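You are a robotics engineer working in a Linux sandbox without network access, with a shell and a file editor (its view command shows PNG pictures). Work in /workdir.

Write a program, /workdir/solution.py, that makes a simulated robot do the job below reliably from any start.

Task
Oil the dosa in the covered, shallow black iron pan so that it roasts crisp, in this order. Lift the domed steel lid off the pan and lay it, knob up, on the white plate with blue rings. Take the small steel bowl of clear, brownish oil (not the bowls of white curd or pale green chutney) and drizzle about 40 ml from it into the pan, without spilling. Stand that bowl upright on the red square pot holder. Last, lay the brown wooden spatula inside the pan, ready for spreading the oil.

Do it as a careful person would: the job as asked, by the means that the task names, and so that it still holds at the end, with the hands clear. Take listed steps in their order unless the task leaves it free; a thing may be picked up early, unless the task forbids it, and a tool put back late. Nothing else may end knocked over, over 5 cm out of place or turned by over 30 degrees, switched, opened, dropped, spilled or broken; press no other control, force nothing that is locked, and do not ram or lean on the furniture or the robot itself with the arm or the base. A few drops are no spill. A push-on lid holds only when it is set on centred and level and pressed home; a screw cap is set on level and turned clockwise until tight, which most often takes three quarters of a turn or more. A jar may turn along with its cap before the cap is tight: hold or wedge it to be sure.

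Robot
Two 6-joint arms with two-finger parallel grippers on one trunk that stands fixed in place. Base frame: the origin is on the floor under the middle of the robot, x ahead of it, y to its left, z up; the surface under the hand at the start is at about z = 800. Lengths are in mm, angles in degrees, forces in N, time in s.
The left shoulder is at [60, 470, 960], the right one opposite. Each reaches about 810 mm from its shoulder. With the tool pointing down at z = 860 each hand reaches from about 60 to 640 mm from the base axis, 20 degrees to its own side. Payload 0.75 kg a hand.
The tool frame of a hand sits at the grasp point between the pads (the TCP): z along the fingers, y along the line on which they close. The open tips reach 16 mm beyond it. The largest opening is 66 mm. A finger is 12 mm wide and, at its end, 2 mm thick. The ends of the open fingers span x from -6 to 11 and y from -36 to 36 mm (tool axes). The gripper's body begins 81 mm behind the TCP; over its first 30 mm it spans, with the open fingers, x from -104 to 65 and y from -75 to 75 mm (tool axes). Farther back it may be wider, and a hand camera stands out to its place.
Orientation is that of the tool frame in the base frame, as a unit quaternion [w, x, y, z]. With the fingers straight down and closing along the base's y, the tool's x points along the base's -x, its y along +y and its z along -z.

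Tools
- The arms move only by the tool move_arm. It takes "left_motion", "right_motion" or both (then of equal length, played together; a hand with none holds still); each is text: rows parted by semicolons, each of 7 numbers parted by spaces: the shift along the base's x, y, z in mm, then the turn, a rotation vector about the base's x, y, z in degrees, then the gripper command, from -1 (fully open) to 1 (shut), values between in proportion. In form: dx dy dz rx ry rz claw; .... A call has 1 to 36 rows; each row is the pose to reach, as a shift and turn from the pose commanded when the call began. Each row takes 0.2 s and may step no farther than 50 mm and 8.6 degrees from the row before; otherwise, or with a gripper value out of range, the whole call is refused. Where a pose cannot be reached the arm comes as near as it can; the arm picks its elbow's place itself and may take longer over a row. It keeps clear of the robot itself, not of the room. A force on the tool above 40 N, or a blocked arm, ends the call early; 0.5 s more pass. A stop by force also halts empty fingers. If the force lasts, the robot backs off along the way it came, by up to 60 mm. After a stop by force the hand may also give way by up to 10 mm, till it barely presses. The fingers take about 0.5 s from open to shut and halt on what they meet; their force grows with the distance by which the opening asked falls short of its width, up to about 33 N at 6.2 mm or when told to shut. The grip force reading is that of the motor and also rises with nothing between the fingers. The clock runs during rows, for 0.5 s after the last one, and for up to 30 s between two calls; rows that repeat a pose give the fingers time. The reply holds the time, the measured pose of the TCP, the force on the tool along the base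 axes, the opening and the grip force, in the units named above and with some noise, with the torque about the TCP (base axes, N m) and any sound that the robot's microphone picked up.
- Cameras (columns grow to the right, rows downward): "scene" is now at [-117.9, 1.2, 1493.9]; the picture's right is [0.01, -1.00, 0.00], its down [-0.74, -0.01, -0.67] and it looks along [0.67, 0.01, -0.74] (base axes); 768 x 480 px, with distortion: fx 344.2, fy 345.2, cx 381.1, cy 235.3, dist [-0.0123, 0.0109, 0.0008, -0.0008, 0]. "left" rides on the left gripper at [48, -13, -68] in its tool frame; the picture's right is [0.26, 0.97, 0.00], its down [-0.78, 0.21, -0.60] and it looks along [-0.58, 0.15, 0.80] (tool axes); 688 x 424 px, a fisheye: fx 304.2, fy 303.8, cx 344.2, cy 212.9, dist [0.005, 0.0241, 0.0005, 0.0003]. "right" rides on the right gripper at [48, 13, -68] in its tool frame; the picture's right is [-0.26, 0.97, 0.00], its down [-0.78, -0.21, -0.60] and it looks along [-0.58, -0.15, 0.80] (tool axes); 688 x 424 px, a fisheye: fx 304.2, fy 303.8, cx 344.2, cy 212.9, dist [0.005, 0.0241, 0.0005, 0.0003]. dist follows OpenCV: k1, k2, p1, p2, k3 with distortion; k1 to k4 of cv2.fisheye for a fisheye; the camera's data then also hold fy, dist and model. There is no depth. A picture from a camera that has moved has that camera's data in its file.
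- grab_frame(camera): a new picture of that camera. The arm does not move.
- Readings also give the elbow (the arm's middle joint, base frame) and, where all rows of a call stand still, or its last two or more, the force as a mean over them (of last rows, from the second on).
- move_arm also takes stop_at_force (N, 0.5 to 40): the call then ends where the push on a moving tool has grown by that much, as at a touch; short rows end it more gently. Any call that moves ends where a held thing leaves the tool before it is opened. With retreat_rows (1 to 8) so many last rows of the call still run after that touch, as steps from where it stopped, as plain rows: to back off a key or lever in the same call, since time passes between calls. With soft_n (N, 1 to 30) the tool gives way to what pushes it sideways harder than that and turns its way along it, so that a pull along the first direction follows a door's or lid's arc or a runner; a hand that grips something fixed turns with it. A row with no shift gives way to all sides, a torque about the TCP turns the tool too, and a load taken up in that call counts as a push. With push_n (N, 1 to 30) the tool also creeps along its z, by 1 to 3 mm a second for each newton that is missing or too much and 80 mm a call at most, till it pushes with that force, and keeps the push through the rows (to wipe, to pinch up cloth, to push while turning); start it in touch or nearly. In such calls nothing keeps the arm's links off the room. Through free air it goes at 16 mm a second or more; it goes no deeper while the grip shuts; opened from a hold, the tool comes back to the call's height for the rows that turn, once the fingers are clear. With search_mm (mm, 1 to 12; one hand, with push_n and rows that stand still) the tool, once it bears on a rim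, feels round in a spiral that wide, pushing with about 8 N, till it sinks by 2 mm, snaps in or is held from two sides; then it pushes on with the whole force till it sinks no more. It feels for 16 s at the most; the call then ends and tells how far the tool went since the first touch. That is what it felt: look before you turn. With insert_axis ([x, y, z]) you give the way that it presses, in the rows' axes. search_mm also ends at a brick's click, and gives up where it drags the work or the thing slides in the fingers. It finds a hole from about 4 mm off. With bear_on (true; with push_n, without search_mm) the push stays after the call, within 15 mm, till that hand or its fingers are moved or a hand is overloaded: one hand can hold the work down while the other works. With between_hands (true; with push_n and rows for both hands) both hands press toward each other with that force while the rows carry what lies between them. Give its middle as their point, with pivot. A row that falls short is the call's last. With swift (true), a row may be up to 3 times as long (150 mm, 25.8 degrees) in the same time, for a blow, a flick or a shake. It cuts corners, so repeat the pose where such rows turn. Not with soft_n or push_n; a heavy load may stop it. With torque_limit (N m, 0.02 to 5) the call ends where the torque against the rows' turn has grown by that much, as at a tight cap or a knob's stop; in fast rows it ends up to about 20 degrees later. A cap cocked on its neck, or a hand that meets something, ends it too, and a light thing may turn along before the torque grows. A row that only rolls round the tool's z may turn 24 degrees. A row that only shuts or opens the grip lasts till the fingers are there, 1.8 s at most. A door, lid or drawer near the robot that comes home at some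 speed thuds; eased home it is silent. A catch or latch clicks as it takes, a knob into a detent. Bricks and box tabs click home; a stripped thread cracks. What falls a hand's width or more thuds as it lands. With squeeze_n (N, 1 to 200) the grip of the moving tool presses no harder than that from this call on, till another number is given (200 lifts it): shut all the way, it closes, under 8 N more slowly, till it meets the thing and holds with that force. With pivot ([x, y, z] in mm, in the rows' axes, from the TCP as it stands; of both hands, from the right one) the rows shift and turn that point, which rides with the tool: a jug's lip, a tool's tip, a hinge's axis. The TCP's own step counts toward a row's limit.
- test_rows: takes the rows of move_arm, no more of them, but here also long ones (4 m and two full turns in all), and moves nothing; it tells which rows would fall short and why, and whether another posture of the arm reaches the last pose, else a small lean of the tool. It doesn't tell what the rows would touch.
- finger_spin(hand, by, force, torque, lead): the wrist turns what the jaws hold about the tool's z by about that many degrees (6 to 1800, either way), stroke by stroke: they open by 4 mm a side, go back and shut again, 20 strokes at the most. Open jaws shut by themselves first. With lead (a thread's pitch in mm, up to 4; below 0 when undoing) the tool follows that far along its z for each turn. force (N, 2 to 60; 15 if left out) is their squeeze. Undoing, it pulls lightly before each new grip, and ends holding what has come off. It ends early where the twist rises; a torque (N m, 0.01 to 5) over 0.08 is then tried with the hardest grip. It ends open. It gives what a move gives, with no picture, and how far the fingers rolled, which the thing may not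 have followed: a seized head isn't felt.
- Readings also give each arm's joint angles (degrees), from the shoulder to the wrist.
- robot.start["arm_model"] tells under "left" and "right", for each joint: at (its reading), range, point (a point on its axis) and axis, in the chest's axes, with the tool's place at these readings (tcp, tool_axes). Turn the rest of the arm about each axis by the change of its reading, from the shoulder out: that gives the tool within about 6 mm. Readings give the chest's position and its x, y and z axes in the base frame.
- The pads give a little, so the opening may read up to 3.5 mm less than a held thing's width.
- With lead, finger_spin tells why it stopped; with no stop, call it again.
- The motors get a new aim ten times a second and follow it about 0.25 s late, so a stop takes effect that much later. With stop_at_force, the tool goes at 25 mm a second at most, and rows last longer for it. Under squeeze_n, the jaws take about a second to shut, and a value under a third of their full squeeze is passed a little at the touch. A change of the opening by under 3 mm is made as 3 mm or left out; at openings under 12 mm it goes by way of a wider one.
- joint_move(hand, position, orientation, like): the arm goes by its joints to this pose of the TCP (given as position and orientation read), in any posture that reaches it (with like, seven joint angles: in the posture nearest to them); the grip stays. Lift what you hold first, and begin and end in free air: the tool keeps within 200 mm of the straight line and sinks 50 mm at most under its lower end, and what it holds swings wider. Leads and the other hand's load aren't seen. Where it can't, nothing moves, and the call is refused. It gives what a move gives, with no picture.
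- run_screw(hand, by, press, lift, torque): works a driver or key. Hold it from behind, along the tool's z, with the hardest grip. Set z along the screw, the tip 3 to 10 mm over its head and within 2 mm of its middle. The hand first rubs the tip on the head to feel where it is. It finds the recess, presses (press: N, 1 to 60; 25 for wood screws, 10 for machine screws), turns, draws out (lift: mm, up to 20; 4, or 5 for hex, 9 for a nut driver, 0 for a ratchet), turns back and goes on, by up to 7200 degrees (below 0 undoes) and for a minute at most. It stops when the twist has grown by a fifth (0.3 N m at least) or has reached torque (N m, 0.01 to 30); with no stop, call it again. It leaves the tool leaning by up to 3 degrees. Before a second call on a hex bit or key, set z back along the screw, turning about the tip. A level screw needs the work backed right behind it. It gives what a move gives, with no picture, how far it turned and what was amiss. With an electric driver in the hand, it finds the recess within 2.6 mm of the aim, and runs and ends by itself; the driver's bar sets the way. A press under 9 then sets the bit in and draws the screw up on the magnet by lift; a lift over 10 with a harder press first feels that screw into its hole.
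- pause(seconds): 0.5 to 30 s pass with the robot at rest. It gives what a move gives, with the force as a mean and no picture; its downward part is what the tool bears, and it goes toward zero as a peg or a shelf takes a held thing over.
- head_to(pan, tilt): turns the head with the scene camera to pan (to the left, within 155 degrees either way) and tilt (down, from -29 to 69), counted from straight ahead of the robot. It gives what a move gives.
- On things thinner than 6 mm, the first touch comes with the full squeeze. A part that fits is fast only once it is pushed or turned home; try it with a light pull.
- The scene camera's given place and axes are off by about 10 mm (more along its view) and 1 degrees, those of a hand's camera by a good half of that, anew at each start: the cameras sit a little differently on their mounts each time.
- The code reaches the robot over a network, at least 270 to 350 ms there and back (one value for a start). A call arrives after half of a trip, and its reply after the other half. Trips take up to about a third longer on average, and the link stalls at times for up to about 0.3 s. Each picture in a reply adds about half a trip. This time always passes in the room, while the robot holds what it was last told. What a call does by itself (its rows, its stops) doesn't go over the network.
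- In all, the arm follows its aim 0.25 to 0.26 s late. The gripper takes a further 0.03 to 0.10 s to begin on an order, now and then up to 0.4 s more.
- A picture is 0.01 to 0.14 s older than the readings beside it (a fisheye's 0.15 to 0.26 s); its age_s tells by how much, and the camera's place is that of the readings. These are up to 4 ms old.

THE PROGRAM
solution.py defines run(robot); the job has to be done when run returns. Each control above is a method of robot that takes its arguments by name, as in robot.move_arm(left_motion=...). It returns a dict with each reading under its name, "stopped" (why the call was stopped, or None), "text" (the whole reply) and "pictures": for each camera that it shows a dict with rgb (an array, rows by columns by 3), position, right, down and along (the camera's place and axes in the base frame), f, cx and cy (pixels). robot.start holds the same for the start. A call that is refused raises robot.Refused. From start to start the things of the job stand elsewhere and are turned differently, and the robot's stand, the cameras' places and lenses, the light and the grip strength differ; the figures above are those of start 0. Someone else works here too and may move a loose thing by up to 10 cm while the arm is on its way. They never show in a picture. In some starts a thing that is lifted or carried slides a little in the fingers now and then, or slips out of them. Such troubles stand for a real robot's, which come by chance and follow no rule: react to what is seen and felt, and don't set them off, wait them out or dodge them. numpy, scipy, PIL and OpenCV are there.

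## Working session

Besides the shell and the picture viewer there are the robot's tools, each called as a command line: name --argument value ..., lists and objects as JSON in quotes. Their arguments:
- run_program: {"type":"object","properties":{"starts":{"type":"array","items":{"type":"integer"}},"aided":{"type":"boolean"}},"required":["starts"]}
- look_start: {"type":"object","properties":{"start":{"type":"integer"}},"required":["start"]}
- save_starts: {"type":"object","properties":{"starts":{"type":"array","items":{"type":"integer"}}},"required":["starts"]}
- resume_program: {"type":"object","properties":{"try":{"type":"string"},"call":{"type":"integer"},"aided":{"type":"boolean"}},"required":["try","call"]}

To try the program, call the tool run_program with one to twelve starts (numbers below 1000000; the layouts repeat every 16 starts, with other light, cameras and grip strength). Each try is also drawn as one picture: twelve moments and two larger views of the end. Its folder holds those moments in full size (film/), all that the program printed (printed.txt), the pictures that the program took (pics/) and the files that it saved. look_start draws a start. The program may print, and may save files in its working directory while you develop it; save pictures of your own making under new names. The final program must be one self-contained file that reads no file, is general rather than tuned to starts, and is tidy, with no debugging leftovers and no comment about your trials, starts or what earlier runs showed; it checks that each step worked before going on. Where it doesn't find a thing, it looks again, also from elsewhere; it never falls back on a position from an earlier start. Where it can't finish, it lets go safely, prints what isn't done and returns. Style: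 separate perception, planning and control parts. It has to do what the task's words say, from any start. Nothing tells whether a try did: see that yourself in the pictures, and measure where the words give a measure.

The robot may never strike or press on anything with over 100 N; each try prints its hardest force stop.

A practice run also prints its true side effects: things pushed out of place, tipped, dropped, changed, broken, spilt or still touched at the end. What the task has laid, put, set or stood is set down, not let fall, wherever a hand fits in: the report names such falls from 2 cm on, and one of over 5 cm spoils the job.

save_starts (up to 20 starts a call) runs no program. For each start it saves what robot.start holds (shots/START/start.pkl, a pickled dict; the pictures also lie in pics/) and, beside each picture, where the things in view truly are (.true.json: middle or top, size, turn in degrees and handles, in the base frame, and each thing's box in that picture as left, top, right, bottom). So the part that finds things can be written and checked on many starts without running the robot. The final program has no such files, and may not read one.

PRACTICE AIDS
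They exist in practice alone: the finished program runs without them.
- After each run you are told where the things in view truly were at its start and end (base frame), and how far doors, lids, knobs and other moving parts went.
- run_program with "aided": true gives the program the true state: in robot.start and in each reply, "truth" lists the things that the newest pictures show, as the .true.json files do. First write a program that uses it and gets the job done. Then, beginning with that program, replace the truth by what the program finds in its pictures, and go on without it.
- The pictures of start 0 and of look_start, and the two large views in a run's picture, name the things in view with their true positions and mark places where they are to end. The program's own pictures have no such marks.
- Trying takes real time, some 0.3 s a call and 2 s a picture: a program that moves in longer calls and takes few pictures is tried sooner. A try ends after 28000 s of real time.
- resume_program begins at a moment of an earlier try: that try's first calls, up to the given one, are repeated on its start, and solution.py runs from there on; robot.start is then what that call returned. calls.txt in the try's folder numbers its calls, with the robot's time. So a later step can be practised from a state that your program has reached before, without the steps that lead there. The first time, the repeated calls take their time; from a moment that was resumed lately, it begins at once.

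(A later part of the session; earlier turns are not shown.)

```bash
cd /workdir && cat src/2c_oil.py src/3a_arm.py src/3b_poses.py
```

```text
# --------------------------------------------------------------------------------------
# Perception: the held bowl and the oil in it, seen from the side
# --------------------------------------------------------------------------------------
def wall_radius(depth):
    """The bowl's outer radius at a depth under its rim."""
    return 44.5 - 0.082 * depth


def facing(bowl, eye):
    """The bowl's frame, with x toward an eye. The other hand's fingers are on its y side."""
    across = unit(np.cross(bowl.axis, eye - bowl.centre))
    return Pose(bowl.centre, np.stack([np.cross(across, bowl.axis), across, bowl.axis], 1))


RIM_ARC, NEAR_ARC, HEEL_ARC, OIL_ARC = arc(-216, 56), arc(-60, 52), arc(-68, 60), arc(148, 236, 1.5)


def bowl_outline(bowl, eye):
    """Both edges of the bright rim, and the dark heel and sides against the dosa."""
    pose = facing(bowl, eye)
    eye = pose.into(eye)
    heel = HEEL_ARC * 37.0 - 48.9 * UP
    grazed = unit(np.cross(np.cross(UP, HEEL_ARC), eye - heel))
    parts = [(RIM_ARC * BOWL_RADIUS, np.cross(UP, RIM_ARC), -RIM_ARC),
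             (NEAR_ARC * 44.6, np.cross(UP, NEAR_ARC), NEAR_ARC),
             (heel + 3.4 * grazed, np.cross(UP, HEEL_ARC), grazed)]
    for side, top in ((-1, 18), (1, 36)):
        depths = np.arange(top, 48, 3.0)[:, None]
        outward = toward(side * np.degrees(np.arccos(wall_radius(0) / max(eye[0], 50)))) + 0 * depths
        parts.append((outward * wall_radius(depths) - depths * UP, UP + 0 * depths, outward))
    points, tangents, light_side = map(np.vstack, zip(*parts))
    return pose.out(points), tangents @ pose.R.T, light_side @ pose.R.T


def fit_held_bowl(view, guess):
    def placed(x):
        return guess._replace(centre=guess.centre + x[:3], axis=turn([x[3], x[4], 0]) @ guess.axis)

    x, support = fit_outline(view, view.shade(), lambda x: bowl_outline(placed(x), view.pose.p),
                             np.zeros(5), np.array([15, 15, 15, 8, 8]), (4, 3, 2, 1.5, 1.5), 0.05)
    return placed(x)._replace(support=support)


def find_held_bowl(view, guess):
    """The bowl's pose near a guess of it, which may be well off if the bowl has slid. Strong edges
    count most, since the polished wall is full of weak ones."""
    sight = unit(guess.centre - view.pose.p)
    across = unit(np.cross(sight, UP))
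    axes = np.stack([across, np.cross(sight, across), sight], 1)
    shifts = shift_grid([39, 39, 35], [1.5, 1.5, 5], axes)
    guesses = []
    for roll, pitch, _ in shift_grid([7, 15, 0], [7, 5, 1]):
        leaning = guess._replace(axis=turn(across * pitch + np.cross(UP, across) * roll) @ guess.axis)
        outline = [part[::3] for part in bowl_outline(leaning, view.pose.p)]
        scores = shift_scores(view, view.shade(1.3), outline, shifts, 0.12)
        guesses += [leaning._replace(centre=guess.centre + shifts[i], support=scores[i])
                    for i in peaks(shifts, scores, 2, 6.0)]
    guesses.sort(key=lambda found: -found.support)
    return max((fit_held_bowl(view, each) for each in guesses[:8]), key=lambda found: shift_scores(
        view, view.shade(), bowl_outline(found, view.pose.p), np.zeros((1, 3)), 0.2)[0])


def oil_line(pose, depth, up):
    """Where a surface with the normal up, at a depth on the bowl's axis, meets the far wall."""
    up = up @ pose.R
    depths = (depth + wall_radius(depth) * (OIL_ARC @ up) / up[2])[:, None]
    points = OIL_ARC * (wall_radius(depths) - 0.7) - depths * UP
    return pose.out(points), np.cross(UP, OIL_ARC) @ pose.R.T, np.tile(pose.R[:, 2], (len(points), 1))


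class Oil(NamedTuple):
    """The oil's surface: its depth under the middle of the rim, its normal, and how clearly
    the wall's colour changes there."""
    depth: float
    up: np.ndarray
    tinge: float


def find_oil(view, bowl):
    """Where the oil begins, the far wall turns green: less red and less blue at once. Deeper
    down it only turns browner. Brightness tells little, as the wall mirrors the room."""
    pose, tints = facing(bowl, view.pose.p), (view.tint(GREEN, RED), view.tint(GREEN, BLUE))

    def up(slope):
        return turn(slope * unit(pose.R[:, 0] * [1, 1, 0])) @ UP

    depths, guesses = np.arange(2, 52, 0.5), []
    for slope in np.arange(-6, 6.1, 1.5):
        pixels = view.project(np.array([oil_line(pose, depth, up(slope))[0] for depth in depths]))
        profiles = [np.mean(view.sample(tint, pixels), 1) for tint in tints]
        rise = np.min([profile[8:] - profile[:-8] for profile in profiles], 0)
        guesses.append((rise.max(), depths[5 + np.argmax(rise)], slope))
    tinge, depth, slope = max(guesses)
    x = fit_outline(view, sum(tints), lambda x: oil_line(pose, depth + x[0], up(x[1])),
                    [0, slope], np.array([5.0, 3.0]), (3, 2, 2), 0.015)[0]
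    return Oil(depth + x[0], up(x[1]), tinge)


# --------------------------------------------------------------------------------------
# Planning: the arm and its paths
# --------------------------------------------------------------------------------------
MAX_ROWS = 36
EMPTY_OPENING = 1.5
# Paces: mean mm and degrees for each row.
BRISK, STEADY, GENTLE, CREEP = (28.0, 5.0), (14.0, 3.0), (6.0, 1.5), (2.5, 0.6)


class Arm:
    """The three joints that carry the wrist: waist, shoulder and elbow."""

    def __init__(self, start, name):
        model = start["arm_model"][name]
        shoulder, elbow, wrist = (np.array(model["point"][i], float) for i in (1, 3, 5))
        self.shoulder = shoulder + start["chest position"]
        self.upper = np.linalg.norm(elbow - shoulder)
        self.fore = np.linalg.norm(wrist - elbow)
        self.hand = np.linalg.norm(model["tcp"] - wrist)

    def to_wrist(self, pose):
        return pose.out([0, 0, -self.hand]) - self.shoulder

    def spare(self, pose):
        """How much farther the wrist could stretch."""
        return self.upper + self.fore - np.linalg.norm(self.to_wrist(pose))

    def give(self, pose):
        """How far the soft joints let the hand be pushed up by a few newtons."""
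        return float(np.interp(np.linalg.norm(self.to_wrist(pose)[:2]), [200, 450], [1.3, 3.5]))

    def bearing(self, point):
        return heading_of(point - self.shoulder)

    def angles(self, pose):
        """Heading, the upper arm's dip and the elbow's bend."""
        wrist = self.to_wrist(pose)
        a, b = self.upper, self.fore
        d = min(np.linalg.norm(wrist), a + b - 1e-3)
        dip = -np.arcsin(wrist[2] / np.linalg.norm(wrist)) - np.arccos((a*a + d*d - b*b) / (2*a*d))
        bend = np.arccos((d*d - a*a - b*b) / (2*a*b))
        return np.r_[heading_of(wrist), np.degrees([dip, bend])]

    def lead(self, pose, slack):
        """How far each joint's aim must lie ahead of it: friction and, at the shoulder, sag."""
        reach = np.linalg.norm(self.to_wrist(pose)[:2])
        play = np.array([0.15, np.interp(reach, [250, 600], [0.65, 1.1]), 0.25])
        return play * slack - [0, np.interp(reach, [250, 600], [0.0, 0.7]), 0]

    def nudged(self, pose, by):
        """The pose after the three joints have turned a little."""
        heading, dip, _ = self.angles(pose)
        axis = toward(heading + 90)
        elbow = self.shoulder + turn(axis * dip) @ toward(heading) * self.upper
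        pose = pose.turned(axis * by[2], elbow).turned(axis * by[1], self.shoulder)
        return pose.turned(UP * by[0], self.shoulder)


def straight_path(start, goal, pace, pivot=(0, 0, 0)):
    """Poses that carry a point of the tool along a straight line, easing in and out."""
    a, b = start.out(pivot), goal.out(pivot)
    spin = turn_vector(goal.R @ start.R.T)
    count = int(max(np.linalg.norm(b - a) / pace[0], np.linalg.norm(spin) / pace[1])) + 1
    path = []
    for t in np.arange(1, count + 1) / count:
        share = t - 0.6 * np.sin(2 * np.pi * t) / (2 * np.pi)
        R = turn(spin * share) @ start.R
        path.append(Pose(a + share * (b - a) - R @ np.asarray(pivot, float), R))
    return path


# --------------------------------------------------------------------------------------
# Planning: where the hands go
# --------------------------------------------------------------------------------------
HEAD_TILT = 47.0
LID_LIFT = 28.0
BOWL_OPENING = SPATULA_OPENING = 40.0
BOWL_SAG = 7.0  # how far the bowl rolls in the fingers as they take its weight
BOWL_LEAN = 45.0
SPATULA_BALANCE = 8.0  # from its middle toward the blade


def upright(centre, heading):
    return Pose(np.asarray(centre, float), turn([0, 0, heading]))


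def lean_of(pose):
    return angle_between(pose.R[:, 2], -UP)


def heading_of_tool(pose):
    return heading_of(np.cross(pose.R[:, 1], UP))


def spaced(corners, step):
    """Points along straight legs, at most step apart."""
    for a, b in zip(corners, corners[1:]):
        count = int(np.ceil((apart(a, b) - 2) / step))
        yield from (a + (b - a) * k / count for k in range(1, count + 1))


def rest_pose(hand):
    return Pose(np.array([300.0, 460.0 * hand.side, 1120.0]), tool_axes(0, 20))


def wall_poses(hand):
    """Poses in which the fingers stand out against the bare wall."""
    y, headings = (400.0, (-12, -28)) if hand.side > 0 else (-310.0, (30, 46))
    return [Pose(np.array([395.0, y, 1220.0]), tool_axes(heading, 72)) for heading in headings]


def search_poses(hand):
    """Poses from which a hand's camera sees its half of the counter."""
    return [Pose(np.array([x, y * hand.side, 1080.0]), tool_axes(-heading * hand.side, 12))
            for x, y, heading in ((260, 400, 0), (300, 140, 30), (480, 220, 25))]


def standing_off(pose, back, up):
    """A pose drawn back, against the way the fingers lean, and up."""
    return pose.shifted(up * UP - back * toward(heading_of_tool(pose)))


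def knob_grip(hand, knob):
    pose = hand.leaning(knob + [0, 0, 25], hand.arm.bearing(knob), 15)
    return Pose(knob - [0, 0, 1], pose.R)


def bowl_heading(hand, point):
    """The right hand comes at the bowl from the right: far out so that it passes between stove
    and jar, nearer in so that its wrist stays bent."""
    return float(np.interp(point[0], [520, 640], [hand.arm.bearing(point) + 33, 45]))


def bowl_overlook(rim):
    return Pose(np.minimum(rim + [-130, -60, 165], [570, 0, 1100]), tool_axes(35, 25))


def bowl_grip(hand, bowl):
    """One finger inside and one outside the wall on the bowl's left. The more the fingers have
    to lean, the less deep they can go before the inner one meets the rim behind it."""
    heading = bowl_heading(hand, bowl.centre)
    wall = bowl.centre + 45 * toward(heading + 90) - 3 * toward(heading)
    pose = hand.leaning(wall, heading, BOWL_LEAN, 23)
    pose = pose.shifted((0.6 * (lean_of(pose) - BOWL_LEAN) - 8.5) * UP)
    return pose.turned(turn_vector(swing(UP, bowl.axis)), bowl.centre)


def bowl_route(hand, start, goal, pan):
    """Straight out from between stove and jar, then to the goal, no higher than need be."""
    corner = np.r_[np.clip(540, start[0] - 120, start[0]), start[1:]]
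    for point in spaced([start, corner, goal], 25):
        rise = np.interp(min(apart(point, pan), apart(point, goal)), [215, 275], [37, 25])
        yield upright(at_height(point, BOWL.height + rise), bowl_heading(hand, point))


def pouring_place(hand, dosa):
    """The oil runs down the outer wall, so the lip stands beyond the dosa's middle. The dosa is
    the bowl's background for the left camera."""
    heading = bowl_heading(hand, dosa)
    centre = dosa + 15 * toward(heading + 90) + 24 * toward(heading)
    return upright(at_height(centre, BOWL.height + 36), heading)


def tipped(bowl, angle):
    """A bowl tipped about its lip, which lies opposite the fingers."""
    return bowl.turned(angle * bowl.R[:, 0], bowl.out([0, -BOWL_RADIUS, 0]))


def watch_pose(hand, bowl):
    """The left camera looks into the held bowl from the side, clear of the other hand."""
    heading = heading_of(bowl.R[:, 0])
    axes = tool_axes(heading - 167, 27)
    return Pose(bowl.p + 160 * toward(heading + 15) + 145 * UP - axes @ hand.mount.p, axes)


def spatula_grip(hand, spatula, pan):
    """Across the handle where it balances, finger ends on the counter, leaning along it as much
    as the arm needs to reach the pan."""
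    lean = lean_of(hand.leaning(at_height(pan, 860), hand.arm.bearing(pan), 18, 40))
    axes = tool_axes(60 + wrap(2 * (spatula.yaw - 60)) / 2, lean)
    ends = at_height(spatula.pose.out([SPATULA_BALANCE, 0, 0]), spatula.centre[2] - 6)
    return Pose(ends - axes @ [3.0, 0.0, 16.0] + 5 * np.sin(np.radians(lean)) * UP, axes)


def spatula_route(start, goal, bowl):
    """Low over the counter and the pan's rim, but over the bowl if that is in the way."""
    first = heading_of(start.R[:, 0])
    spin = wrap(heading_of(goal.R[:, 0]) - first)
    for point in spaced([start.p, goal.p], 45):
        pose = upright(point, first + spin * apart(point, start.p) / apart(goal.p, start.p))
        room = min(apart(bowl, part) for part in pose.out(np.outer(np.arange(-160, 161, 10), [1, 0, 0])))
        yield pose._replace(p=at_height(point, SPATULA.height + np.interp(room, [75, 100], [95, 42])))


# --------------------------------------------------------------------------------------
# Planning: how far to tip the bowl
# --------------------------------------------------------------------------------------
class Dose:
    """Keeps count of the oil poured, by the fall of its level in the upright bowl.

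    Tipped by an angle, the bowl keeps the oil that lies under a level plane through its lip."""
    WANTED = 40.0
    ML_PER_MM = 5.45
    LIP = 41.6  # the fall of that plane on the bowl's axis, for a slope of one

    def __init__(self):
        self.first = self.depth = None
        self.bias = None  # by how much the bowl acts as if it were tipped farther

    @property
    def poured(self):
        return 0.0 if self.first is None else (self.depth - self.first) * self.ML_PER_MM

    @property
    def complete(self):
        return self.poured >= self.WANTED - 3

    def angle_for(self, depth):
        return float(np.degrees(np.arctan2(depth, self.LIP)))

    def note(self, depth, angle=None):
        """Takes in a new level; angle is how far the bowl has been tipped since the last."""
        if self.first is None:
            self.first = depth
        elif angle is None:
            self.bias = None
        elif depth - self.depth > 0.4:
            self.bias = self.angle_for(depth) - angle
        else:
            self.bias = self.angle_for(depth) - angle - (1.0 if self.poured > 25 else 2.0)
        self.depth = depth

    def next_angle(self):
        """Only part of what is missing, till the bowl has shown how it pours."""
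        missing = self.WANTED - self.poured
        share = 0.4 if self.bias is None else 0.7 if missing > 30 else 1.0
        return self.angle_for(self.depth + share * missing / self.ML_PER_MM) - (self.bias or 0.0)
```

```bash
cd /workdir && cat src/4_control.py
```

```text
# --------------------------------------------------------------------------------------
# Control: hands and head
# --------------------------------------------------------------------------------------
class Trouble(Exception):
    """Something went wrong with a step; it may be worth another try."""


class Hand:
    """One arm with its gripper and camera, steered in closed loop on its readings."""

    def __init__(self, body, name):
        self.body, self.name = body, name
        self.side = 1 if name == "left" else -1
        self.arm = Arm(body.robot.start, name)
        self.mount = STATED_MOUNT[name]
        self.skew = np.eye(3)  # turns the tool's read axes into its true ones
        self.offset = np.zeros(3)  # from where the head sees a place to where this arm reads it
        self.slack = np.zeros(3)  # where waist, shoulder and elbow stand in their play, -1 to 1
        self.claw = -1.0
        self.load = None  # the thing that the fingers hold
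        self.held = None  # its pose in the tool frame
        self.narrowest = 0.0  # the least opening of a firm grip on it
        self.parted = None  # where the last load was let go or lost

    def reading(self, what):
        return self.body.readings[f"{self.name}_{what}"]

    @property
    def pose(self):
        w, x, y, z = self.reading("orientation")
        return Pose(np.array(self.reading("position"), float),
                    self.skew @ Rotation.from_quat([x, y, z, w]).as_matrix())

    @property
    def opening(self):
        return self.reading("grip_width")

    @property
    def load_pose(self):
        return self.pose.then(self.held)

    @property
    def firm(self):
        return self.opening >= self.narrowest

    @property
    def stretched(self):
        return self.arm.spare(self.as_read(self.pose)) < 48

    def bulk(self):
        """Convex parts that together enclose the arm and its load, where the head sees them."""
        pose, half = self.pose, self.opening / 2
        parts = [np.vstack([box((-4, 12), (-half - 5, half + 5), [18]),
                            box((-37, 25), (-half - 40, half + 40), [-81])]),
                 box((-45, 45), (-75, 75), (-135, -81)), box((-104, 75), (-35, 35), (-135, -60))]
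        parts = [pose.out(part) for part in parts]
        joints = [pose.out([0, 0, -135]), pose.out([0, 0, -self.arm.hand]),
                  np.array(self.reading("elbow")), self.arm.shoulder]
        girth = box(*[(-26, 26)] * 3)
        parts += [np.vstack([a + girth, b + girth]) for a, b in zip(joints, joints[1:])]
        parts += [self.load_pose.out(self.load.bulk)] if self.load else []
        return [part - self.offset for part in parts]

    def as_read(self, pose):
        return Pose(pose.p, self.skew.T @ pose.R)

    def leaning(self, point, heading, least, spare=20.0):
        """The pose at a point with the smallest lean that leaves the arm some stretch to spare."""
        for lean in np.arange(least, 66.0):
            pose = Pose(np.asarray(point, float), tool_axes(heading, lean))
            if self.arm.spare(self.as_read(pose)) >= spare:
                break
        return pose

    def picture(self):
        return View(self.body.robot.grab_frame(camera=self.name)["pictures"][self.name])

    def look(self):
        view = self.picture()
        read = view.pose.then(STATED_MOUNT[self.name].inverse())
        view.pose = Pose(read.p, self.skew @ read.R).then(self.mount)
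        view.hidden = finger_mask(view, self.mount, self.opening)
        return view

    def level_by(self, found):
        """Learns the hand's true tilt from a level thing that it has just seen; returns its place.
        A thing that seems to lean more than a hand can be off does lean."""
        if angle_between(found.axis, UP) > 7.5:
            return found
        correction, tcp = swing(found.axis, UP), self.pose.p
        self.skew = correction @ self.skew
        return found._replace(centre=tcp + correction @ (found.centre - tcp), axis=UP)

    def match(self, seen, read):
        """Learns the offset from one place as the head sees it and as this arm reads it. Places
        too far apart for that are those of a thing that was moved in between."""
        if apart(seen, read) < 55:
            self.offset = (read - seen) * [1, 1, 0]

    def _rows(self, path):
        """Rows for a path, led by the play of every joint that changes its direction."""
        start = self.as_read(self.pose)
        angles, slack = self.arm.angles(start), self.slack
        lead = self.arm.lead(start, slack)
        rows, last = [], np.zeros(6)
        for pose in map(self.as_read, path):
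            ahead = self.arm.angles(pose)
            slack = np.clip(slack + (ahead - angles) / 0.1, -1, 1)
            angles = ahead
            led = self.arm.nudged(pose, self.arm.lead(pose, slack) - lead)
            row = np.r_[led.p - start.p, turn_vector(led.R @ start.R.T)]
            parts = int(max(np.linalg.norm(row[:3] - last[:3]) / 48,
                            np.linalg.norm(row[3:] - last[3:]) / 8.3)) + 1
            rows += [last + (row - last) * k / parts for k in range(1, parts + 1)]
            last = row
        return rows, slack

    def _play(self, rows, **options):
        """Runs rows in as many calls as they need; tells why they were stopped, if they were."""
        done, stopped = np.zeros(6), None
        for first in range(0, len(rows), MAX_ROWS):
            chunk = rows[first:first + MAX_ROWS]
            text = ";".join(" ".join(f"{v:.2f}" for v in (
                *(row[:3] - done[:3]), *turn_vector(turn(row[3:]) @ turn(done[3:]).T), self.claw))
                for row in chunk)
            stopped = self.body.call("move_arm", **{f"{self.name}_motion": text}, **options).get("stopped")
            if self.load and self.opening < EMPTY_OPENING:
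                lost, self.load, self.parted = self.load, None, self.load_pose.p
                raise Trouble(f"the {lost.name} slipped out of the fingers")
            if stopped:
                self.slack = np.array([0.0, 0.64, 0.0])  # the aim is now where the arm stands
                break
            done = chunk[-1]
        return stopped

    def follow(self, path, rest=1, **options):
        rows, self.slack = self._rows(path)
        return self._play(rows + [rows[-1]] * rest, **options)

    def move(self, goal, pace=BRISK, pivot=(0, 0, 0)):
        """A stretched arm is now and then stopped by its own friction; it then starts anew."""
        for _ in range(3):
            stopped = self.follow(straight_path(self.pose, goal, pace, pivot))
            if not stopped:
                return
            if not self.stretched:
                break
        raise Trouble(f"the {self.name} arm was stopped on its way")

    def reach(self, goal, pace=BRISK, pivot=(0, 0, 0), within=2.5, tries=4):
        """Moves to a pose and corrects till the readings agree with it."""
        for _ in range(tries):
            self.move(goal, pace, pivot)
            if (np.linalg.norm(self.pose.p - goal.p) < within and
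                    np.linalg.norm(turn_vector(self.pose.R @ goal.R.T)) < 0.5 * within):
                break

    def draw_in(self):
        """Near full stretch, the joints' friction reads as an overload when shoulder and elbow
        fold together. So they take turns: the shoulder lifts, the elbow lowers and draws in."""
        base = self.pose
        for _ in range(8):
            if not self.stretched:
                break
            heading, dip, bend = self.arm.angles(self.as_read(self.pose))
            back = 20 * np.tan(np.radians(dip + bend)) / np.cos(np.radians(heading))
            self.move(Pose(at_height(self.pose.p, base.p[2] + 20) + [1.5, 0, 0], base.R), GENTLE)
            self.move(Pose(np.r_[self.pose.p[0] - back, base.p[1:]], base.R), GENTLE)

    def carry(self, goal, pace, within=4.0, tries=2):
        """Takes the load to a pose."""
        self.reach(goal.then(self.held.inverse()), pace, self.held.p, within, tries)

    def convey(self, route, pace):
        """Carries in short moves, so that the load keeps its height and a failing grip is felt."""
        for pose in route:
            self.carry(pose, pace, tries=1)
            if not self.firm:
                raise Trouble(f"the {self.load.name} is slipping")

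    def lower(self, gap):
        """Goes down in small steps till the load or the fingers rest on what lies about gap below:
        the hand then stays behind its aim, and the force grows beyond the joints' friction."""
        floor, step = self.pose.p[2] - gap - 32, self.arm.give(self.pose)
        self.move(self.pose.shifted(min(5 - gap, -step) * UP), GENTLE)
        friction, lags = self.reading("ft_force")[2], []
        while True:
            aim = self.pose.shifted(-step * UP)
            self.move(aim, CREEP)
            lags.append(self.pose.p[2] - aim.p[2])
            push = self.reading("ft_force")[2] - friction
            if push > 7 or (push > 4 and lags[-1] > 0.5 * step) or sum(lags[-3:]) > 2.15 * step:
                break
            if self.pose.p[2] < floor:
                raise Trouble(f"the {self.name} hand met nothing as it went down")
        self._play([np.r_[0, 0, max(0.8 * sum(lags[-3:]), step), 0, 0, 0]] * 2)

    def rise(self, by):
        """Lifts the hand just off what it touches."""
        height = self.pose.p[2] + by
        for _ in range(5):
            if self.pose.p[2] < height - 0.7:
                self.move(Pose(at_height(self.pose.p, height), self.pose.R), CREEP)

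    def set_opening(self, width):
        self.claw = float(np.clip(1 - 2 * width / FULL_OPENING, -1, 1))
        self._play([np.zeros(6)] * 3)

    def grasp(self, thing, pose, narrowest, widest):
        """Shuts the fingers on a thing that stands at a pose."""
        before = self.opening
        self.set_opening(0)
        if not narrowest <= self.opening <= widest:
            self.set_opening(before)
            raise Trouble(f"the fingers missed the {thing.name}")
        self.load, self.held, self.narrowest = thing, self.pose.inverse().then(pose), narrowest

    def release(self):
        self.load, self.parted = None, self.load_pose.p
        self.set_opening(self.opening + 34)


class Body:
    """The robot: two hands, the head's camera and the newest readings."""

    def __init__(self, robot):
        self.robot = robot
        self.readings = dict(robot.start)
        self.left, self.right = Hand(self, "left"), Hand(self, "right")

    def call(self, tool, **arguments):
        reply = getattr(self.robot, tool)(**arguments)
        self.readings.update(reply)
        return reply

    def look(self):
        return View(self.robot.grab_frame(camera="scene")["pictures"]["scene"])
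```

```bash
cd /workdir && cat src/5_job.py; cat dev/build.sh dev/devlog.py dev/lg.sh
```

```text
# --------------------------------------------------------------------------------------
# Control: the steps of the job
# --------------------------------------------------------------------------------------
class Job:
    """Each step can be begun again from whatever state a trouble has left."""

    def __init__(self, robot):
        self.body = Body(robot)
        self.left, self.right = self.body.left, self.body.right
        self.plate = self.pan = self.holder = None
        self.dose = Dose()

    # Looking ---------------------------------------------------------------------------
    def rest(self, hand):
        """Lifts an empty hand clear of everything and takes it out of the head's view."""
        if np.linalg.norm(hand.pose.p - rest_pose(hand).p) > 40:
            if hand.pose.p[2] < 920:
                hand.reach(hand.pose.shifted(50 * UP), GENTLE, within=12, tries=2)
            hand.draw_in()
            hand.claw = -1.0
            hand.move(rest_pose(hand))

    def wake(self):
        """Finds out how each hand's camera sits."""
        self.body.call("head_to", pan=0, tilt=HEAD_TILT)
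        for hand in (self.left, self.right):
            self.rest(hand)
            best = 0.6
            for pose in wall_poses(hand):
                hand.move(pose)
                mount, support = measure_mount(hand.picture(), hand.name, hand.opening)
                log("mount", hand.name, mount.p - STATED_MOUNT[hand.name].p, support)  #DEV
                if support > best:
                    hand.mount, best = mount, support
                if best > 0.92:
                    break
            self.rest(hand)

    def outlooks(self):
        """Views of the counter, from the head first and then from each free hand."""
        free = [hand for hand in (self.right, self.left) if not hand.load]
        for hand in free:
            self.rest(hand)
        yield self.body.look()
        for pan in (-20, 20, 0):
            self.body.call("head_to", pan=pan, tilt=HEAD_TILT)
            yield self.body.look()
        if len(free) == 2:
            for hand in free:
                for pose in search_poses(hand):
                    hand.move(pose)
                    yield hand.look()
                self.rest(hand)

    def locate(self, *things):
        """The place of the first of some things that can be seen."""
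        for view in self.outlooks():
            for thing in things:
                found = find(view, thing)
                if found:
                    log("located", thing.name, found)  #DEV
                    return found
        raise Trouble(f"the {things[0].name} was not found")

    def sight(self, hand, thing, near, reach, yaw=None):
        """Finds a level thing in a hand's picture, and the hand's own tilt by it."""
        found = find(hand.look(), thing, near, (reach, reach), yaw)
        log("sighted", thing.name, found)  #DEV
        if not found:
            raise Trouble(f"the {thing.name} is not where it was seen")
        return hand.level_by(found)

    def followed(self, found, view=None):
        """A thing at its new place, if the head sees past the arms that it has been moved."""
        view = (view or self.body.look()).without(*self.left.bulk(), *self.right.bulk())
        seen = find(view, found.thing.known(), found.centre, (125, 125))
        log("followed", found.thing.name, seen)  #DEV
        return seen if seen and apart(seen.centre, found.centre) > 10 else found

    def bring(self, hand, target, route_to, pace, looks=None):
        """Carries a load over a target. The head then checks where the target lies and, given the
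        load's looks in the hand, where that is; the hand follows till both agree."""
        for _ in range(5):
            goal = target.centre + hand.offset
            route = list(route_to(goal))
            hand.convey(route + route[-1:], pace)
            view, load = self.body.look(), hand.load_pose.p
            seen = looks and find(view, looks._replace(height=load[2]), load - hand.offset, (70, 70))
            log("in hand", seen, load, hand.offset)  #DEV
            if seen:
                hand.match(seen.centre, load)
            target = self.followed(target, view)
            if apart(goal, target.centre + hand.offset) < 6:
                return target
        raise Trouble(f"the {target.thing.name} does not stay in its place")

    def home_in(self, hand, found, grip_of, back, up, tilt, reach=(24, 16)):
        """Hovers off a thing till the hand's camera finds it where it was expected."""
        for _ in range(4):
            hand.reach(standing_off(grip_of(found), back, up), STEADY, within=4, tries=2)
            seen = follow_up(hand.look(), found.thing, found, reach, tilt)
            log("homing", found.thing.name, seen)  #DEV
            settled = np.linalg.norm(seen.centre - found.centre) < 10
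            if settled and seen.support > 0.55:
                return seen if seen.support > 0.7 else found
            if seen.support < 0.65:
                break
            found = seen._replace(axis=found.axis)
        raise Trouble(f"the {found.thing.name} is not where it was seen")

    def lies_on(self, hand, thing, target, within):
        """Whether the head sees a thing on the middle of a target. If it is off, the hand that
        laid it there learns by how much."""
        view = next(self.outlooks())
        found = find(view, thing, target.centre, (125, 125))
        if not found:
            return False
        target = self.followed(target, view.without(found.pose.out(thing.bulk)))
        log("lies", thing.name, found, apart(found.centre, target.centre))  #DEV
        if apart(found.centre, target.centre) > within and hand.parted is not None:
            hand.match(found.centre, hand.parted)
        return apart(found.centre, target.centre) <= within

    def set_down(self, hand, rise):
        """Sets the load down on something that is about rise higher than its usual ground."""
        hand.lower(hand.load_pose.p[2] - hand.load.height - rise)
        hand.release()
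        self.rest(hand)

    # The lid ---------------------------------------------------------------------------
    def take_lid(self):
        hand = self.left
        seen = self.locate(LID, KNOB)
        knob = Found(at_height(seen.centre, KNOB.height), UP, 0.0, thing=KNOB)
        hand.move(standing_off(knob_grip(hand, knob.centre), 50, 120))
        view = hand.look()
        lid = find(view, LID, knob.centre, (130, 130)) if seen.thing is LID else None
        log("sighted lid", lid)  #DEV
        if lid:
            lid = hand.level_by(lid)
            knob = lid._replace(centre=lid.centre + KNOB_RISE * lid.axis, thing=KNOB)
        else:
            knob = follow_up(view, KNOB, knob, (45, 25), 0.7)
        knob = self.home_in(hand, knob, lambda found: knob_grip(hand, found.centre), 0, 38, 0.7)
        hand.match((self.followed(seen) if seen.thing is LID else seen).centre, knob.centre)
        hand.reach(knob_grip(hand, knob.centre), GENTLE)
        hand.grasp(KNOB, knob._replace(centre=hand.pose.p + UP).pose, 22, 40)
        hand.carry(upright(at_height(hand.load_pose.p, KNOB.height + LID_LIFT), 0), GENTLE)

    def lay_lid(self):
        hand = self.left
        if not hand.load:
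            self.plate = self.followed(self.plate) if self.plate else self.locate(PLATE)
            self.take_lid()

        def route_to(plate):
            for point in spaced([hand.load_pose.p, plate], 50):
                yield upright(at_height(point, KNOB.height + LID_LIFT), 0)

        self.plate = self.bring(hand, self.plate, route_to, STEADY)
        self.set_down(hand, -2)

    def lid_is_laid(self):
        return self.lies_on(self.left, KNOB, self.plate, 22)

    # The oil ---------------------------------------------------------------------------
    def grasp_bowl(self):
        """Looks for the bowl where it left the fingers, if it has, or else all over the counter."""
        hand = self.right
        seen = self.locate(BOWL) if hand.parted is None else None
        near, hand.parted = at_height(seen.centre if seen else hand.parted, BOWL.height), None
        hand.move(bowl_overlook(near))
        bowl = self.sight(hand, BOWL, near, 160) if seen else self.sight(hand, BOWL.known(), near, 70)
        hand.set_opening(BOWL_OPENING)

        def grip_of(found):
            return bowl_grip(hand, found)

        bowl = hand.level_by(self.home_in(hand, bowl, grip_of, 45, 75, 2))
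        if seen:
            hand.match(seen.centre, bowl.centre)
        bowl = self.home_in(hand, bowl, grip_of, 10, 36, 1, (6, 6))
        grip = grip_of(bowl)
        hand.reach(standing_off(grip, 0, 22), GENTLE, within=3)
        hand.reach(grip, GENTLE, within=3, tries=3)
        hand.grasp(BOWL, bowl._replace(yaw=heading_of_tool(grip)).pose, 3.3, 12)
        hand.held = hand.held.turned(BOWL_SAG * hand.held.R[:, 0], np.zeros(3))
        return bowl.centre

    def take_bowl(self):
        """A bowl that stands too far out for a deep grip is first set down nearer."""
        hand = self.right
        for may_shift in (True, False):
            rim = self.grasp_bowl()
            shallow = lean_of(hand.pose) > BOWL_LEAN + 5
            heading = bowl_heading(hand, rim)
            hand.convey([upright(rim + (12 if hand.stretched else 25) * UP, heading)] * 2, GENTLE)
            hand.draw_in()
            if not (shallow and may_shift):
                break
            hand.convey((upright(at_height(point, rim[2] + 14), heading)
                         for point in spaced([hand.load_pose.p, rim - [56, 0, 0]], 18)), GENTLE)
            self.set_down(hand, 0)

    def gauge(self, place):
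        """The depth of the oil in the held bowl, which is first set upright if it has slid."""
        hand, depth = self.right, None
        for _ in range(3):
            view, pose = self.left.look(), hand.load_pose
            bowl = find_held_bowl(view, Found(pose.p, pose.R[:, 2], 0.0))
            oil = find_oil(view, bowl)
            log("gauge", bowl, "off", bowl.centre - pose.p, "read", pose.R[:2, 2] * 57.3, "depth", oil.depth, oil.up[:2] * 57.3, oil.tinge)  #DEV
            if bowl.support < 0.62 or oil.tinge < 0.025:
                continue
            depth, axis = oil.depth, swing(oil.up, UP) @ bowl.axis
            if angle_between(axis, pose.R[:, 2]) < 4:
                break
            hand.held = hand.pose.inverse().then(Pose(pose.p, swing(pose.R[:, 2], axis) @ pose.R))
            hand.convey([place] * 2, GENTLE)
        if depth is None:
            raise Trouble("the oil in the bowl cannot be seen")
        return depth

    def drizzle(self, place, angle):
        """Tips the bowl slowly, lets the oil run and tips it back; returns the angle reached."""
        hand = self.right
        hand.convey([tipped(place, angle - 7)], (6, 2))
        hand.convey([tipped(place, angle - 1.5), tipped(place, angle)], CREEP)
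        self.body.call("pause", seconds=4)
        reached = angle_between(hand.load_pose.R[:, 2], UP)
        hand.convey([place.shifted(5 * UP), place], (8, 3))
        self.body.call("pause", seconds=2)
        return reached

    def pour_oil(self):
        hand = self.right
        if not hand.load:
            self.holder = self.holder or self.locate(HOLDER)
            self.pan = self.followed(self.pan) if self.pan else self.locate(DOSA)
            self.take_bowl()
        self.pan = self.bring(hand, self.pan, lambda pan: bowl_route(
            hand, hand.load_pose.p, pouring_place(hand, pan).p, pan), GENTLE)
        place = pouring_place(hand, self.pan.centre + hand.offset)
        self.left.reach(watch_pose(self.left, place), STEADY, within=8, tries=2)
        self.dose.note(self.gauge(place))
        for _ in range(7):
            if self.dose.complete:
                break
            before, self.pan = self.pan, self.followed(self.pan)
            if self.pan is not before:
                raise Trouble("the pan has been moved")
            angle = self.dose.next_angle()
            reached = self.drizzle(place, angle)
            self.dose.note(self.gauge(place), reached)
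            log("POUR asked", angle, "reached", reached, "poured", self.dose.poured, "bias", self.dose.bias)  #DEV
        self.rest(self.left)

    def oil_is_poured(self):
        return self.dose.complete

    def stand_bowl(self):
        hand = self.right
        self.holder = self.followed(self.holder)
        if not hand.load:
            self.take_bowl()
        self.holder = self.bring(hand, self.holder, lambda holder: bowl_route(
            hand, hand.load_pose.p, holder, self.pan.centre + hand.offset), GENTLE, HELD_BOWL)
        self.set_down(hand, HOLDER_THICKNESS)

    def bowl_stands(self):
        return self.lies_on(self.right, STANDING_BOWL, self.holder, 28)

    # The spatula -----------------------------------------------------------------------
    def take_spatula(self):
        hand = self.right
        seen = find(next(self.outlooks()), LAID_SPATULA, self.pan.centre, (125, 125)) or self.locate(SPATULA)

        def grip_of(found):
            return spatula_grip(hand, found, self.pan.centre)

        hand.move(standing_off(grip_of(seen), 100, 170))
        spatula = self.sight(hand, seen.thing, seen.centre, 130)
        hand.set_opening(SPATULA_OPENING)
        spatula = self.home_in(hand, spatula, grip_of, 45, 70, 1)
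        spatula = self.home_in(hand, spatula, grip_of, 0, 32, 1, (12, 8))
        hand.match(seen.centre, spatula.centre)
        grip = grip_of(spatula)
        hand.reach(standing_off(grip, 0, 14), GENTLE)
        hand.lower(hand.pose.p[2] - grip.p[2])
        hand.rise(2.0)
        heading = heading_of_tool(grip)
        along = (spatula.centre - hand.pose.p) @ toward(heading)
        hand.grasp(SPATULA, upright(hand.pose.p + along * toward(heading) + (spatula.centre - grip.p) * UP,
                                    heading), 6, 26)
        hand.convey([upright(at_height(hand.load_pose.p, SPATULA.height + 42), heading)] * 2, GENTLE)

    def lay_spatula(self):
        hand = self.right
        if not hand.load:
            self.pan = self.followed(self.pan)
            self.take_spatula()
        self.pan = self.bring(hand, self.pan, lambda pan: spatula_route(
            hand.load_pose, upright(pan, hand.arm.bearing(pan)), self.holder.centre + hand.offset),
            STEADY, HELD_SPATULA)
        pan = self.pan.centre + hand.offset
        hand.carry(upright(at_height(pan, LAID_SPATULA.height + 2), hand.arm.bearing(pan)), GENTLE)
        hand.release()
        self.rest(hand)

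    def spatula_is_laid(self):
        return self.lies_on(self.right, LAID_SPATULA, self.pan, 26)

    # Troubles --------------------------------------------------------------------------
    def recover(self, keep_hold=True):
        """Sets down what is not firmly held, and takes the free hands out of the way."""
        for hand in (self.right, self.left):
            try:
                if hand.load:
                    hand.carry(upright(hand.load_pose.p, heading_of(hand.load_pose.R[:, 0])), (8, 3))
                if hand.load and not (keep_hold and hand.firm):
                    self.set_down(hand, HOLDER_THICKNESS)
                if not hand.load:
                    self.rest(hand)
            except (Trouble, self.body.robot.Refused) as trouble:
                print(f"While clearing up: {trouble}.")

    def attempt(self, do, holds):
        for _ in range(5):
            try:
                do()
                if holds():
                    return True
                print("The step did not hold; doing it again.")
            except (Trouble, self.body.robot.Refused) as trouble:
                print(f"Trouble: {trouble}.")
                log("TROUBLE", trouble)  #DEV
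                self.recover()
        return False


def run(robot):
    job = Job(robot)
    steps = [("lay the lid on the plate", job.lay_lid, job.lid_is_laid),
             ("pour the oil into the pan", job.pour_oil, job.oil_is_poured),
             ("stand the bowl on the pot holder", job.stand_bowl, job.bowl_stands),
             ("lay the spatula in the pan", job.lay_spatula, job.spatula_is_laid)]
    job.attempt(job.wake, lambda: True)
    for k, (_, do, holds) in enumerate(steps):
        if not job.attempt(do, holds):
            job.recover(keep_hold=False)
            print("Not done:", "; ".join(step[0] for step in steps[k:]))
            return
    print(f"Done, with about {job.dose.poured:.0f} ml of oil in the pan.")
#!/bin/bash
# build.sh final | dev | <experiment file>
cd /workdir
case $1 in
 final) cat src/[1-5]*.py | grep -v '#DEV$' > solution.py;;
 dev) cat src/[1-5]*.py dev/devlog.py > solution.py;;
 *) cat src/[1-5]*.py $1 dev/devlog.py > solution.py;;
esac
cat src/[1-5]*.py | grep -v '#DEV$' > dev/sol.py
python3 -m py_compile solution.py dev/sol.py

# ---- development wrapper: logs every call ----
import pickle as _pk, traceback as _tb, time as _time
np.set_printoptions(precision=1, suppress=True, linewidth=200)
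_LOG = open('log.txt', 'w')
def _fmt(x):
    if isinstance(x, Found): return f'<{x.centre} tilt {x.axis[:2]*57.3} sup {x.support:.2f} yaw {x.yaw:.0f}>'
    return str(round(x, 2)) if isinstance(x, (float, np.floating)) else str(x)
def log(*a):
    _LOG.write(' '.join(map(_fmt, a)) + '\n'); _LOG.flush()
WATCH = ['steel oil bowl', 'wooden spatula']
LOOSE = {'steel pan lid': 856, 'dinner plate': 900, 'steel oil bowl': 834, 'iron dosa pan': 900, 'pot holder': 900, 'wooden spatula': 810, 'oil spoon': 900}
class _Spy:
    def __init__(s, robot):
        s._r = robot; s.start = robot.start; s.Refused = robot.Refused; s.n = 0; s.truth = {}; s.last = robot.start
        s._truth(robot.start)
    def _truth(s, r):
        for o in r.get('truth') or []:
            old = s.truth.get(o['name']); s.truth[o['name']] = o
            if old and o['name'] in LOOSE and o['centre'][2] < LOOSE[o['name']] and old['centre'][2] < LOOSE[o['name']] and np.hypot(*np.subtract(o['centre'], old['centre'])[:2]) > 6:
                log('MOVED', s.n, o['name'], old['centre'], o['centre'], old.get('yaw'), o.get('yaw'))
    def __getattr__(s, name):
        def f(**k):
            s.n += 1
            r = getattr(s._r, name)(**k); s._truth(r)
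            if name == 'grab_frame':
                cam = k['camera']; p = dict(r['pictures'][cam])
                cv2.imwrite(f'v{s.n:03d}_{cam}.png', np.asarray(p.pop('rgb'))[..., ::-1])
                _pk.dump((p, {a: b for a, b in s.last.items() if a not in ('pictures', 'truth', 'text')}, r.get('truth')), open(f'v{s.n:03d}_{cam}.pkl', 'wb'))
                log(f'  #{s.n} pic {cam}', *[(o['name'][:9], o['centre'], o.get('tilt')) for o in r.get('truth') or [] if o['name'] in WATCH])
            else:
                if 'time' in r: s.last = r
                hs = [h for h in ('left', 'right') if h + '_motion' in k] or ['right']
                for h in hs:
                    if h + '_position' not in r: log(f'  #{s.n}', name, r.get('text')); continue
                    w, x, y, z = r[h + '_orientation']; R = Rotation.from_quat([x, y, z, w]).as_matrix()
                    extra = [l for l in r['text'].split('\n') if not l.startswith(('time', 'left', 'right', 'chest', 'head'))]
                    log(f'  #{s.n}', name[:4], h[0], len(k.get(h + '_motion', '').split(';')), 't', r['time'], r[h + '_position'], 'hd %.1f lean %.1f yz %.1f' % (heading_of(R[:, 1]) - 90, angle_between(R[:, 2], -UP), np.degrees(np.arcsin(R[2, 1]))),
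                        'F', r[h + '_ft_force'], 'w', r[h + '_grip_width'], r[h + '_grasp_force'], 'q', [round(v) for i, v in enumerate(r[h + '_joint angles']) if i != 2], (r['stopped'] or '')[:70], *[e for e in extra if not e.startswith('stopped')])
            return r
        return f
_real_run = run
def run(robot):
    try: _real_run(_Spy(robot))
    except Exception:
        log(_tb.format_exc()); print(_tb.format_exc().splitlines()[-1][:150])
#!/bin/bash
# lg.sh run [from to]: short log
f=$(ls -d /workdir/runs/$1*/log.txt | tail -1)
if [ -z "$2" ]; then grep -v "^  #.* \(move\|paus\|head\)" $f | grep -v "^  #.* pic" | cut -c1-190
else awk -v a=$2 -v b=$3 '{ if (match($0,/^  #[0-9]+/)) n=substr($0,4,RLENGTH-3)+0; if (n>=a && n<=b) print }' $f | sed 's/ q \[[^]]*\]//; s/  */ /g' | cut -c1-180; fi
```

```bash
cd /workdir && cat dev/t50.py dev/t51.py dev/t54.py dev/mont.py dev/crop.py dev/io_.py; ls runs
```

```text
from mounts import *
from sol import *
import re
def gauges(d):
    L=open(d+'/log.txt').read().split('\n'); out=[]
    for i,l in enumerate(L):
        if l.startswith('gauge'):
            n=int(re.match(r'\s+#(\d+)',L[i-1]).group(1)); c=np.array(re.search(r'<\[([^]]*)\]',l).group(1).split(),float); t=np.array(re.search(r'tilt \[([^]]*)\]',l).group(1).split(),float)/57.3
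            out.append((f'v{n:03d}',c,unit(np.r_[t,1])))
    return out
def gv(d,g):
    v=lv(d,g[0]); b=find_held_bowl(v,Found(g[1],g[2],0)); return v,b
def pic(v,b,o=None,s=3.2):
    u=v.project(b.centre-20*UP).astype(int); bx=(u[0]-95,u[1]-80,u[0]+95,u[1]+70)
    im=zoom(v.rgb.astype(np.uint8),bx,s,gamma=0.8)
    if o is not None: dots(im,v.project(oil_line(facing(b,v.pose.p),o.depth,o.up)[0][::6]),bx,s,(255,0,0))
    return im[::-1,::-1].copy()
if __name__=='__main__':
  ims=[]
  for d in ('runs/017_start16','runs/017_start19','runs/017_start26'):
    for g in gauges(d)[:3]:
        v,b=gv(d,g); o=find_oil(v,b); im=pic(v,b,o); cv2.putText(im,f'{d[-2:]} {g[0]} {o.depth:.1f} {o.support:.2f}',(5,20),0,0.7,(0,255,255),2); ims.append(im)
  cv2.imwrite('/tmp/m.png',grid(ims,3))
from t50 import *
def allg(runs):
    out=[]
    for d in runs:
        f=d+'/gauges.pkl'
        if not os.path.exists(f):
            r=[]
            for g in gauges(d):
                v,b=gv(d,g); r.append((g[0],b.centre,b.axis,b.support))
            pickle.dump(r,open(f,'wb'))
        out+=[(d,n,Found(c,a,s)) for n,c,a,s in pickle.load(open(f,'rb'))]
    return out
RUNS=['runs/015_start18','runs/016_start24','runs/016_start23','runs/017_start16','runs/017_start19','runs/017_start26']
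def profile(v,b):
    pose=facing(b,v.pose.p); depths=np.arange(2,52,0.5)
    px=v.project(np.array([oil_line(pose,d,UP)[0] for d in depths]))
    c=np.stack([v.sample(v.rgb[...,k],px) for k in range(3)],-1)
    return depths,c
if __name__=='__main__':
    G=allg(RUNS); ims=[]
    pick=[g for k,g in enumerate(G) if k==0 or G[k-1][0]!=g[0] or (k>1 and G[k-2][0]!=g[0]) ]+[g for g in G if g[0][-2:]=='26'][2:4]+[G[4],G[8]]
    for d,n,b in pick:
        v=lv(d,n); depths,c=profile(v,b); L=np.log(c.mean(1)+12)
        im=np.full((300,460,3),255,np.uint8)
        strip=cv2.resize(np.clip(c.transpose(1,0,2)[...,::-1]*1.5,0,255).astype(np.uint8),(450,50),interpolation=cv2.INTER_NEAREST); im[:50,:450]=strip
        for y,col,sc,o in ((L.mean(1)-L.mean(),(0,0,0),150,170),(L[:,1]-L[:,2],(0,170,200),400,280),(L[:,0]-L[:,1],(0,0,255),400,200)):
            cv2.polylines(im,[np.int32(np.stack([(depths-2)*9,o-y*sc],1))],False,col,2)
        for x in range(10,51,10): cv2.line(im,((x-2)*9,50),((x-2)*9,300),(200,200,200),1)
        cv2.putText(im,d[-2:]+n,(5,70),0,0.6,(255,0,0),2); ims.append(im)
    cv2.imwrite('/tmp/m.png',grid(ims,4))
from t51 import *
import sol_old
for d,n,b in allg(RUNS):
    v=lv(d,n); o=find_oil(v,b); p=sol_old.find_oil(v,b)
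    pose=facing(b,v.pose.p); depths=np.arange(2,52,0.5); px=v.project(np.array([oil_line(pose,x,o.up)[0] for x in depths]))
    rise=np.min([(lambda q:q[8:]-q[:-8])(v.sample(t,px).mean(1)) for t in (v.tint(GREEN,RED),v.tint(GREEN,BLUE))],0)
    rise[np.abs(depths[5:-3]-o.depth)<4]=-1
    print(d[-2:],n,'sup %.2f'%b.support,'new %.2f'%o.depth,o.up[:2]*57.3,'tinge %.3f next %.3f'%(o.tinge,rise.max()),'| old %.2f'%p.depth,p.up[:2]*57.3,'diff %.2f'%(o.depth-p.depth))
import sys,cv2,numpy as np,glob,os
# mont.py out cols scale dir names...
out,cols,sc,d=sys.argv[1],int(sys.argv[2]),float(sys.argv[3]),sys.argv[4]
ims=[]
for n in sys.argv[5:]:
    for f in sorted(glob.glob(os.path.join(d,n+'*.png'))):
        im=cv2.imread(f)
        im=cv2.resize(im,(int(688*sc),int(424*sc)),interpolation=cv2.INTER_AREA if sc<1 else cv2.INTER_CUBIC)
        cv2.putText(im,os.path.basename(f)[:-4],(3,14),0,0.5,(0,255,255),1)
        ims.append(im)
while len(ims)%cols: ims.append(ims[0]*0)
cv2.imwrite(out,np.vstack([np.hstack(ims[i:i+cols]) for i in range(0,len(ims),cols)]))
import sys,cv2,numpy as np,glob,os
# crop.py cols scale x0 y0 x1 y1 files...
cols,sc=int(sys.argv[1]),float(sys.argv[2]); x0,y0,x1,y1=map(int,sys.argv[3:7]); ims=[]
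for f in sys.argv[7:]:
    im=cv2.resize(cv2.imread(f)[y0:y1,x0:x1],None,fx=sc,fy=sc,interpolation=cv2.INTER_CUBIC)
    cv2.putText(im,f.split('/')[-2][-9:]+' '+os.path.basename(f)[:4],(3,14),0,0.5,(0,255,255),1); ims.append(im)
while len(ims)%cols: ims.append(ims[0]*0)
cv2.imwrite('/tmp/m.png',np.vstack([np.hstack(ims[i:i+cols]) for i in range(0,len(ims),cols)]))
import sys,json,pickle,glob,os; sys.path.insert(0,'/workdir/dev')
import numpy as np,cv2
np.set_printoptions(precision=1,suppress=True,linewidth=200)
def loadp(path):
    p=json.load(open(path+'.json')); p['rgb']=cv2.imread(path+'.png')[...,::-1].copy(); return p
def zoom(rgb,box,s,gain=1.0,gamma=1.0):
    x0,y0,x1,y1=box
    im=cv2.resize(rgb[y0:y1,x0:x1,::-1],None,fx=s,fy=s,interpolation=cv2.INTER_CUBIC)
    return np.clip((np.clip(im,0,255)/255.)**gamma*255*gain,0,255).astype(np.uint8).copy()
def dots(im,uv,box,s,col=(0,255,0),r=1):
    for u,v in np.reshape(uv,(-1,2)):
        if np.isfinite(u) and abs(u)<1e4 and abs(v)<1e4: cv2.circle(im,(int((u-box[0]+.5)*s),int((v-box[1]+.5)*s)),r,col,-1)
def grid(ims,cols):
    h=max(i.shape[0] for i in ims);w=max(i.shape[1] for i in ims)
    ims=[cv2.copyMakeBorder(i,0,h-i.shape[0],0,w-i.shape[1],0) for i in ims]
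    while len(ims)%cols: ims.append(ims[0]*0)
    return np.vstack([np.hstack(ims[i:i+cols]) for i in range(0,len(ims),cols)])
def loadv(path,mount=None):
    """a view saved by the dev wrapper"""
    import sol
    path=glob.glob(path+'*.pkl')[0][:-4]
    p,rd,truth=pickle.load(open(path+'.pkl','rb')); p['rgb']=cv2.imread(path+'.png')[...,::-1].copy()
    v=sol.View(p); h=path.split('_')[-1]; v.rd=rd; v.truth={o['name']:o for o in truth or []}; v.name=os.path.basename(path)
    if h!='scene': hand_view(v,h,mount,rd[h+'_grip_width'])
    return v
def hand_view(v,h,mount,w):
    import sol
    v.tool=v.pose.then(sol.STATED_MOUNT[h].inverse())
    if mount is not None:
        v.pose=v.tool.then(mount); v.hidden=sol.finger_mask(v,mount,w)
    return v
002_start3
003_start3
004_start0
004_start3
005_start3
005_start8
006_start3
007_start3
008_start16
008_start17
008_start18
008_start21
008_start23
008_start24
008_start26
008_start30
009_start16
009_start18
009_start23
010_start16
010_start21
010_start24
011_start16
011_start18
011_start19
011_start24
012_start18
013_start19
014_start24
015_start18
015_start24
016_start23
016_start24
017_start16
017_start19
017_start26
```

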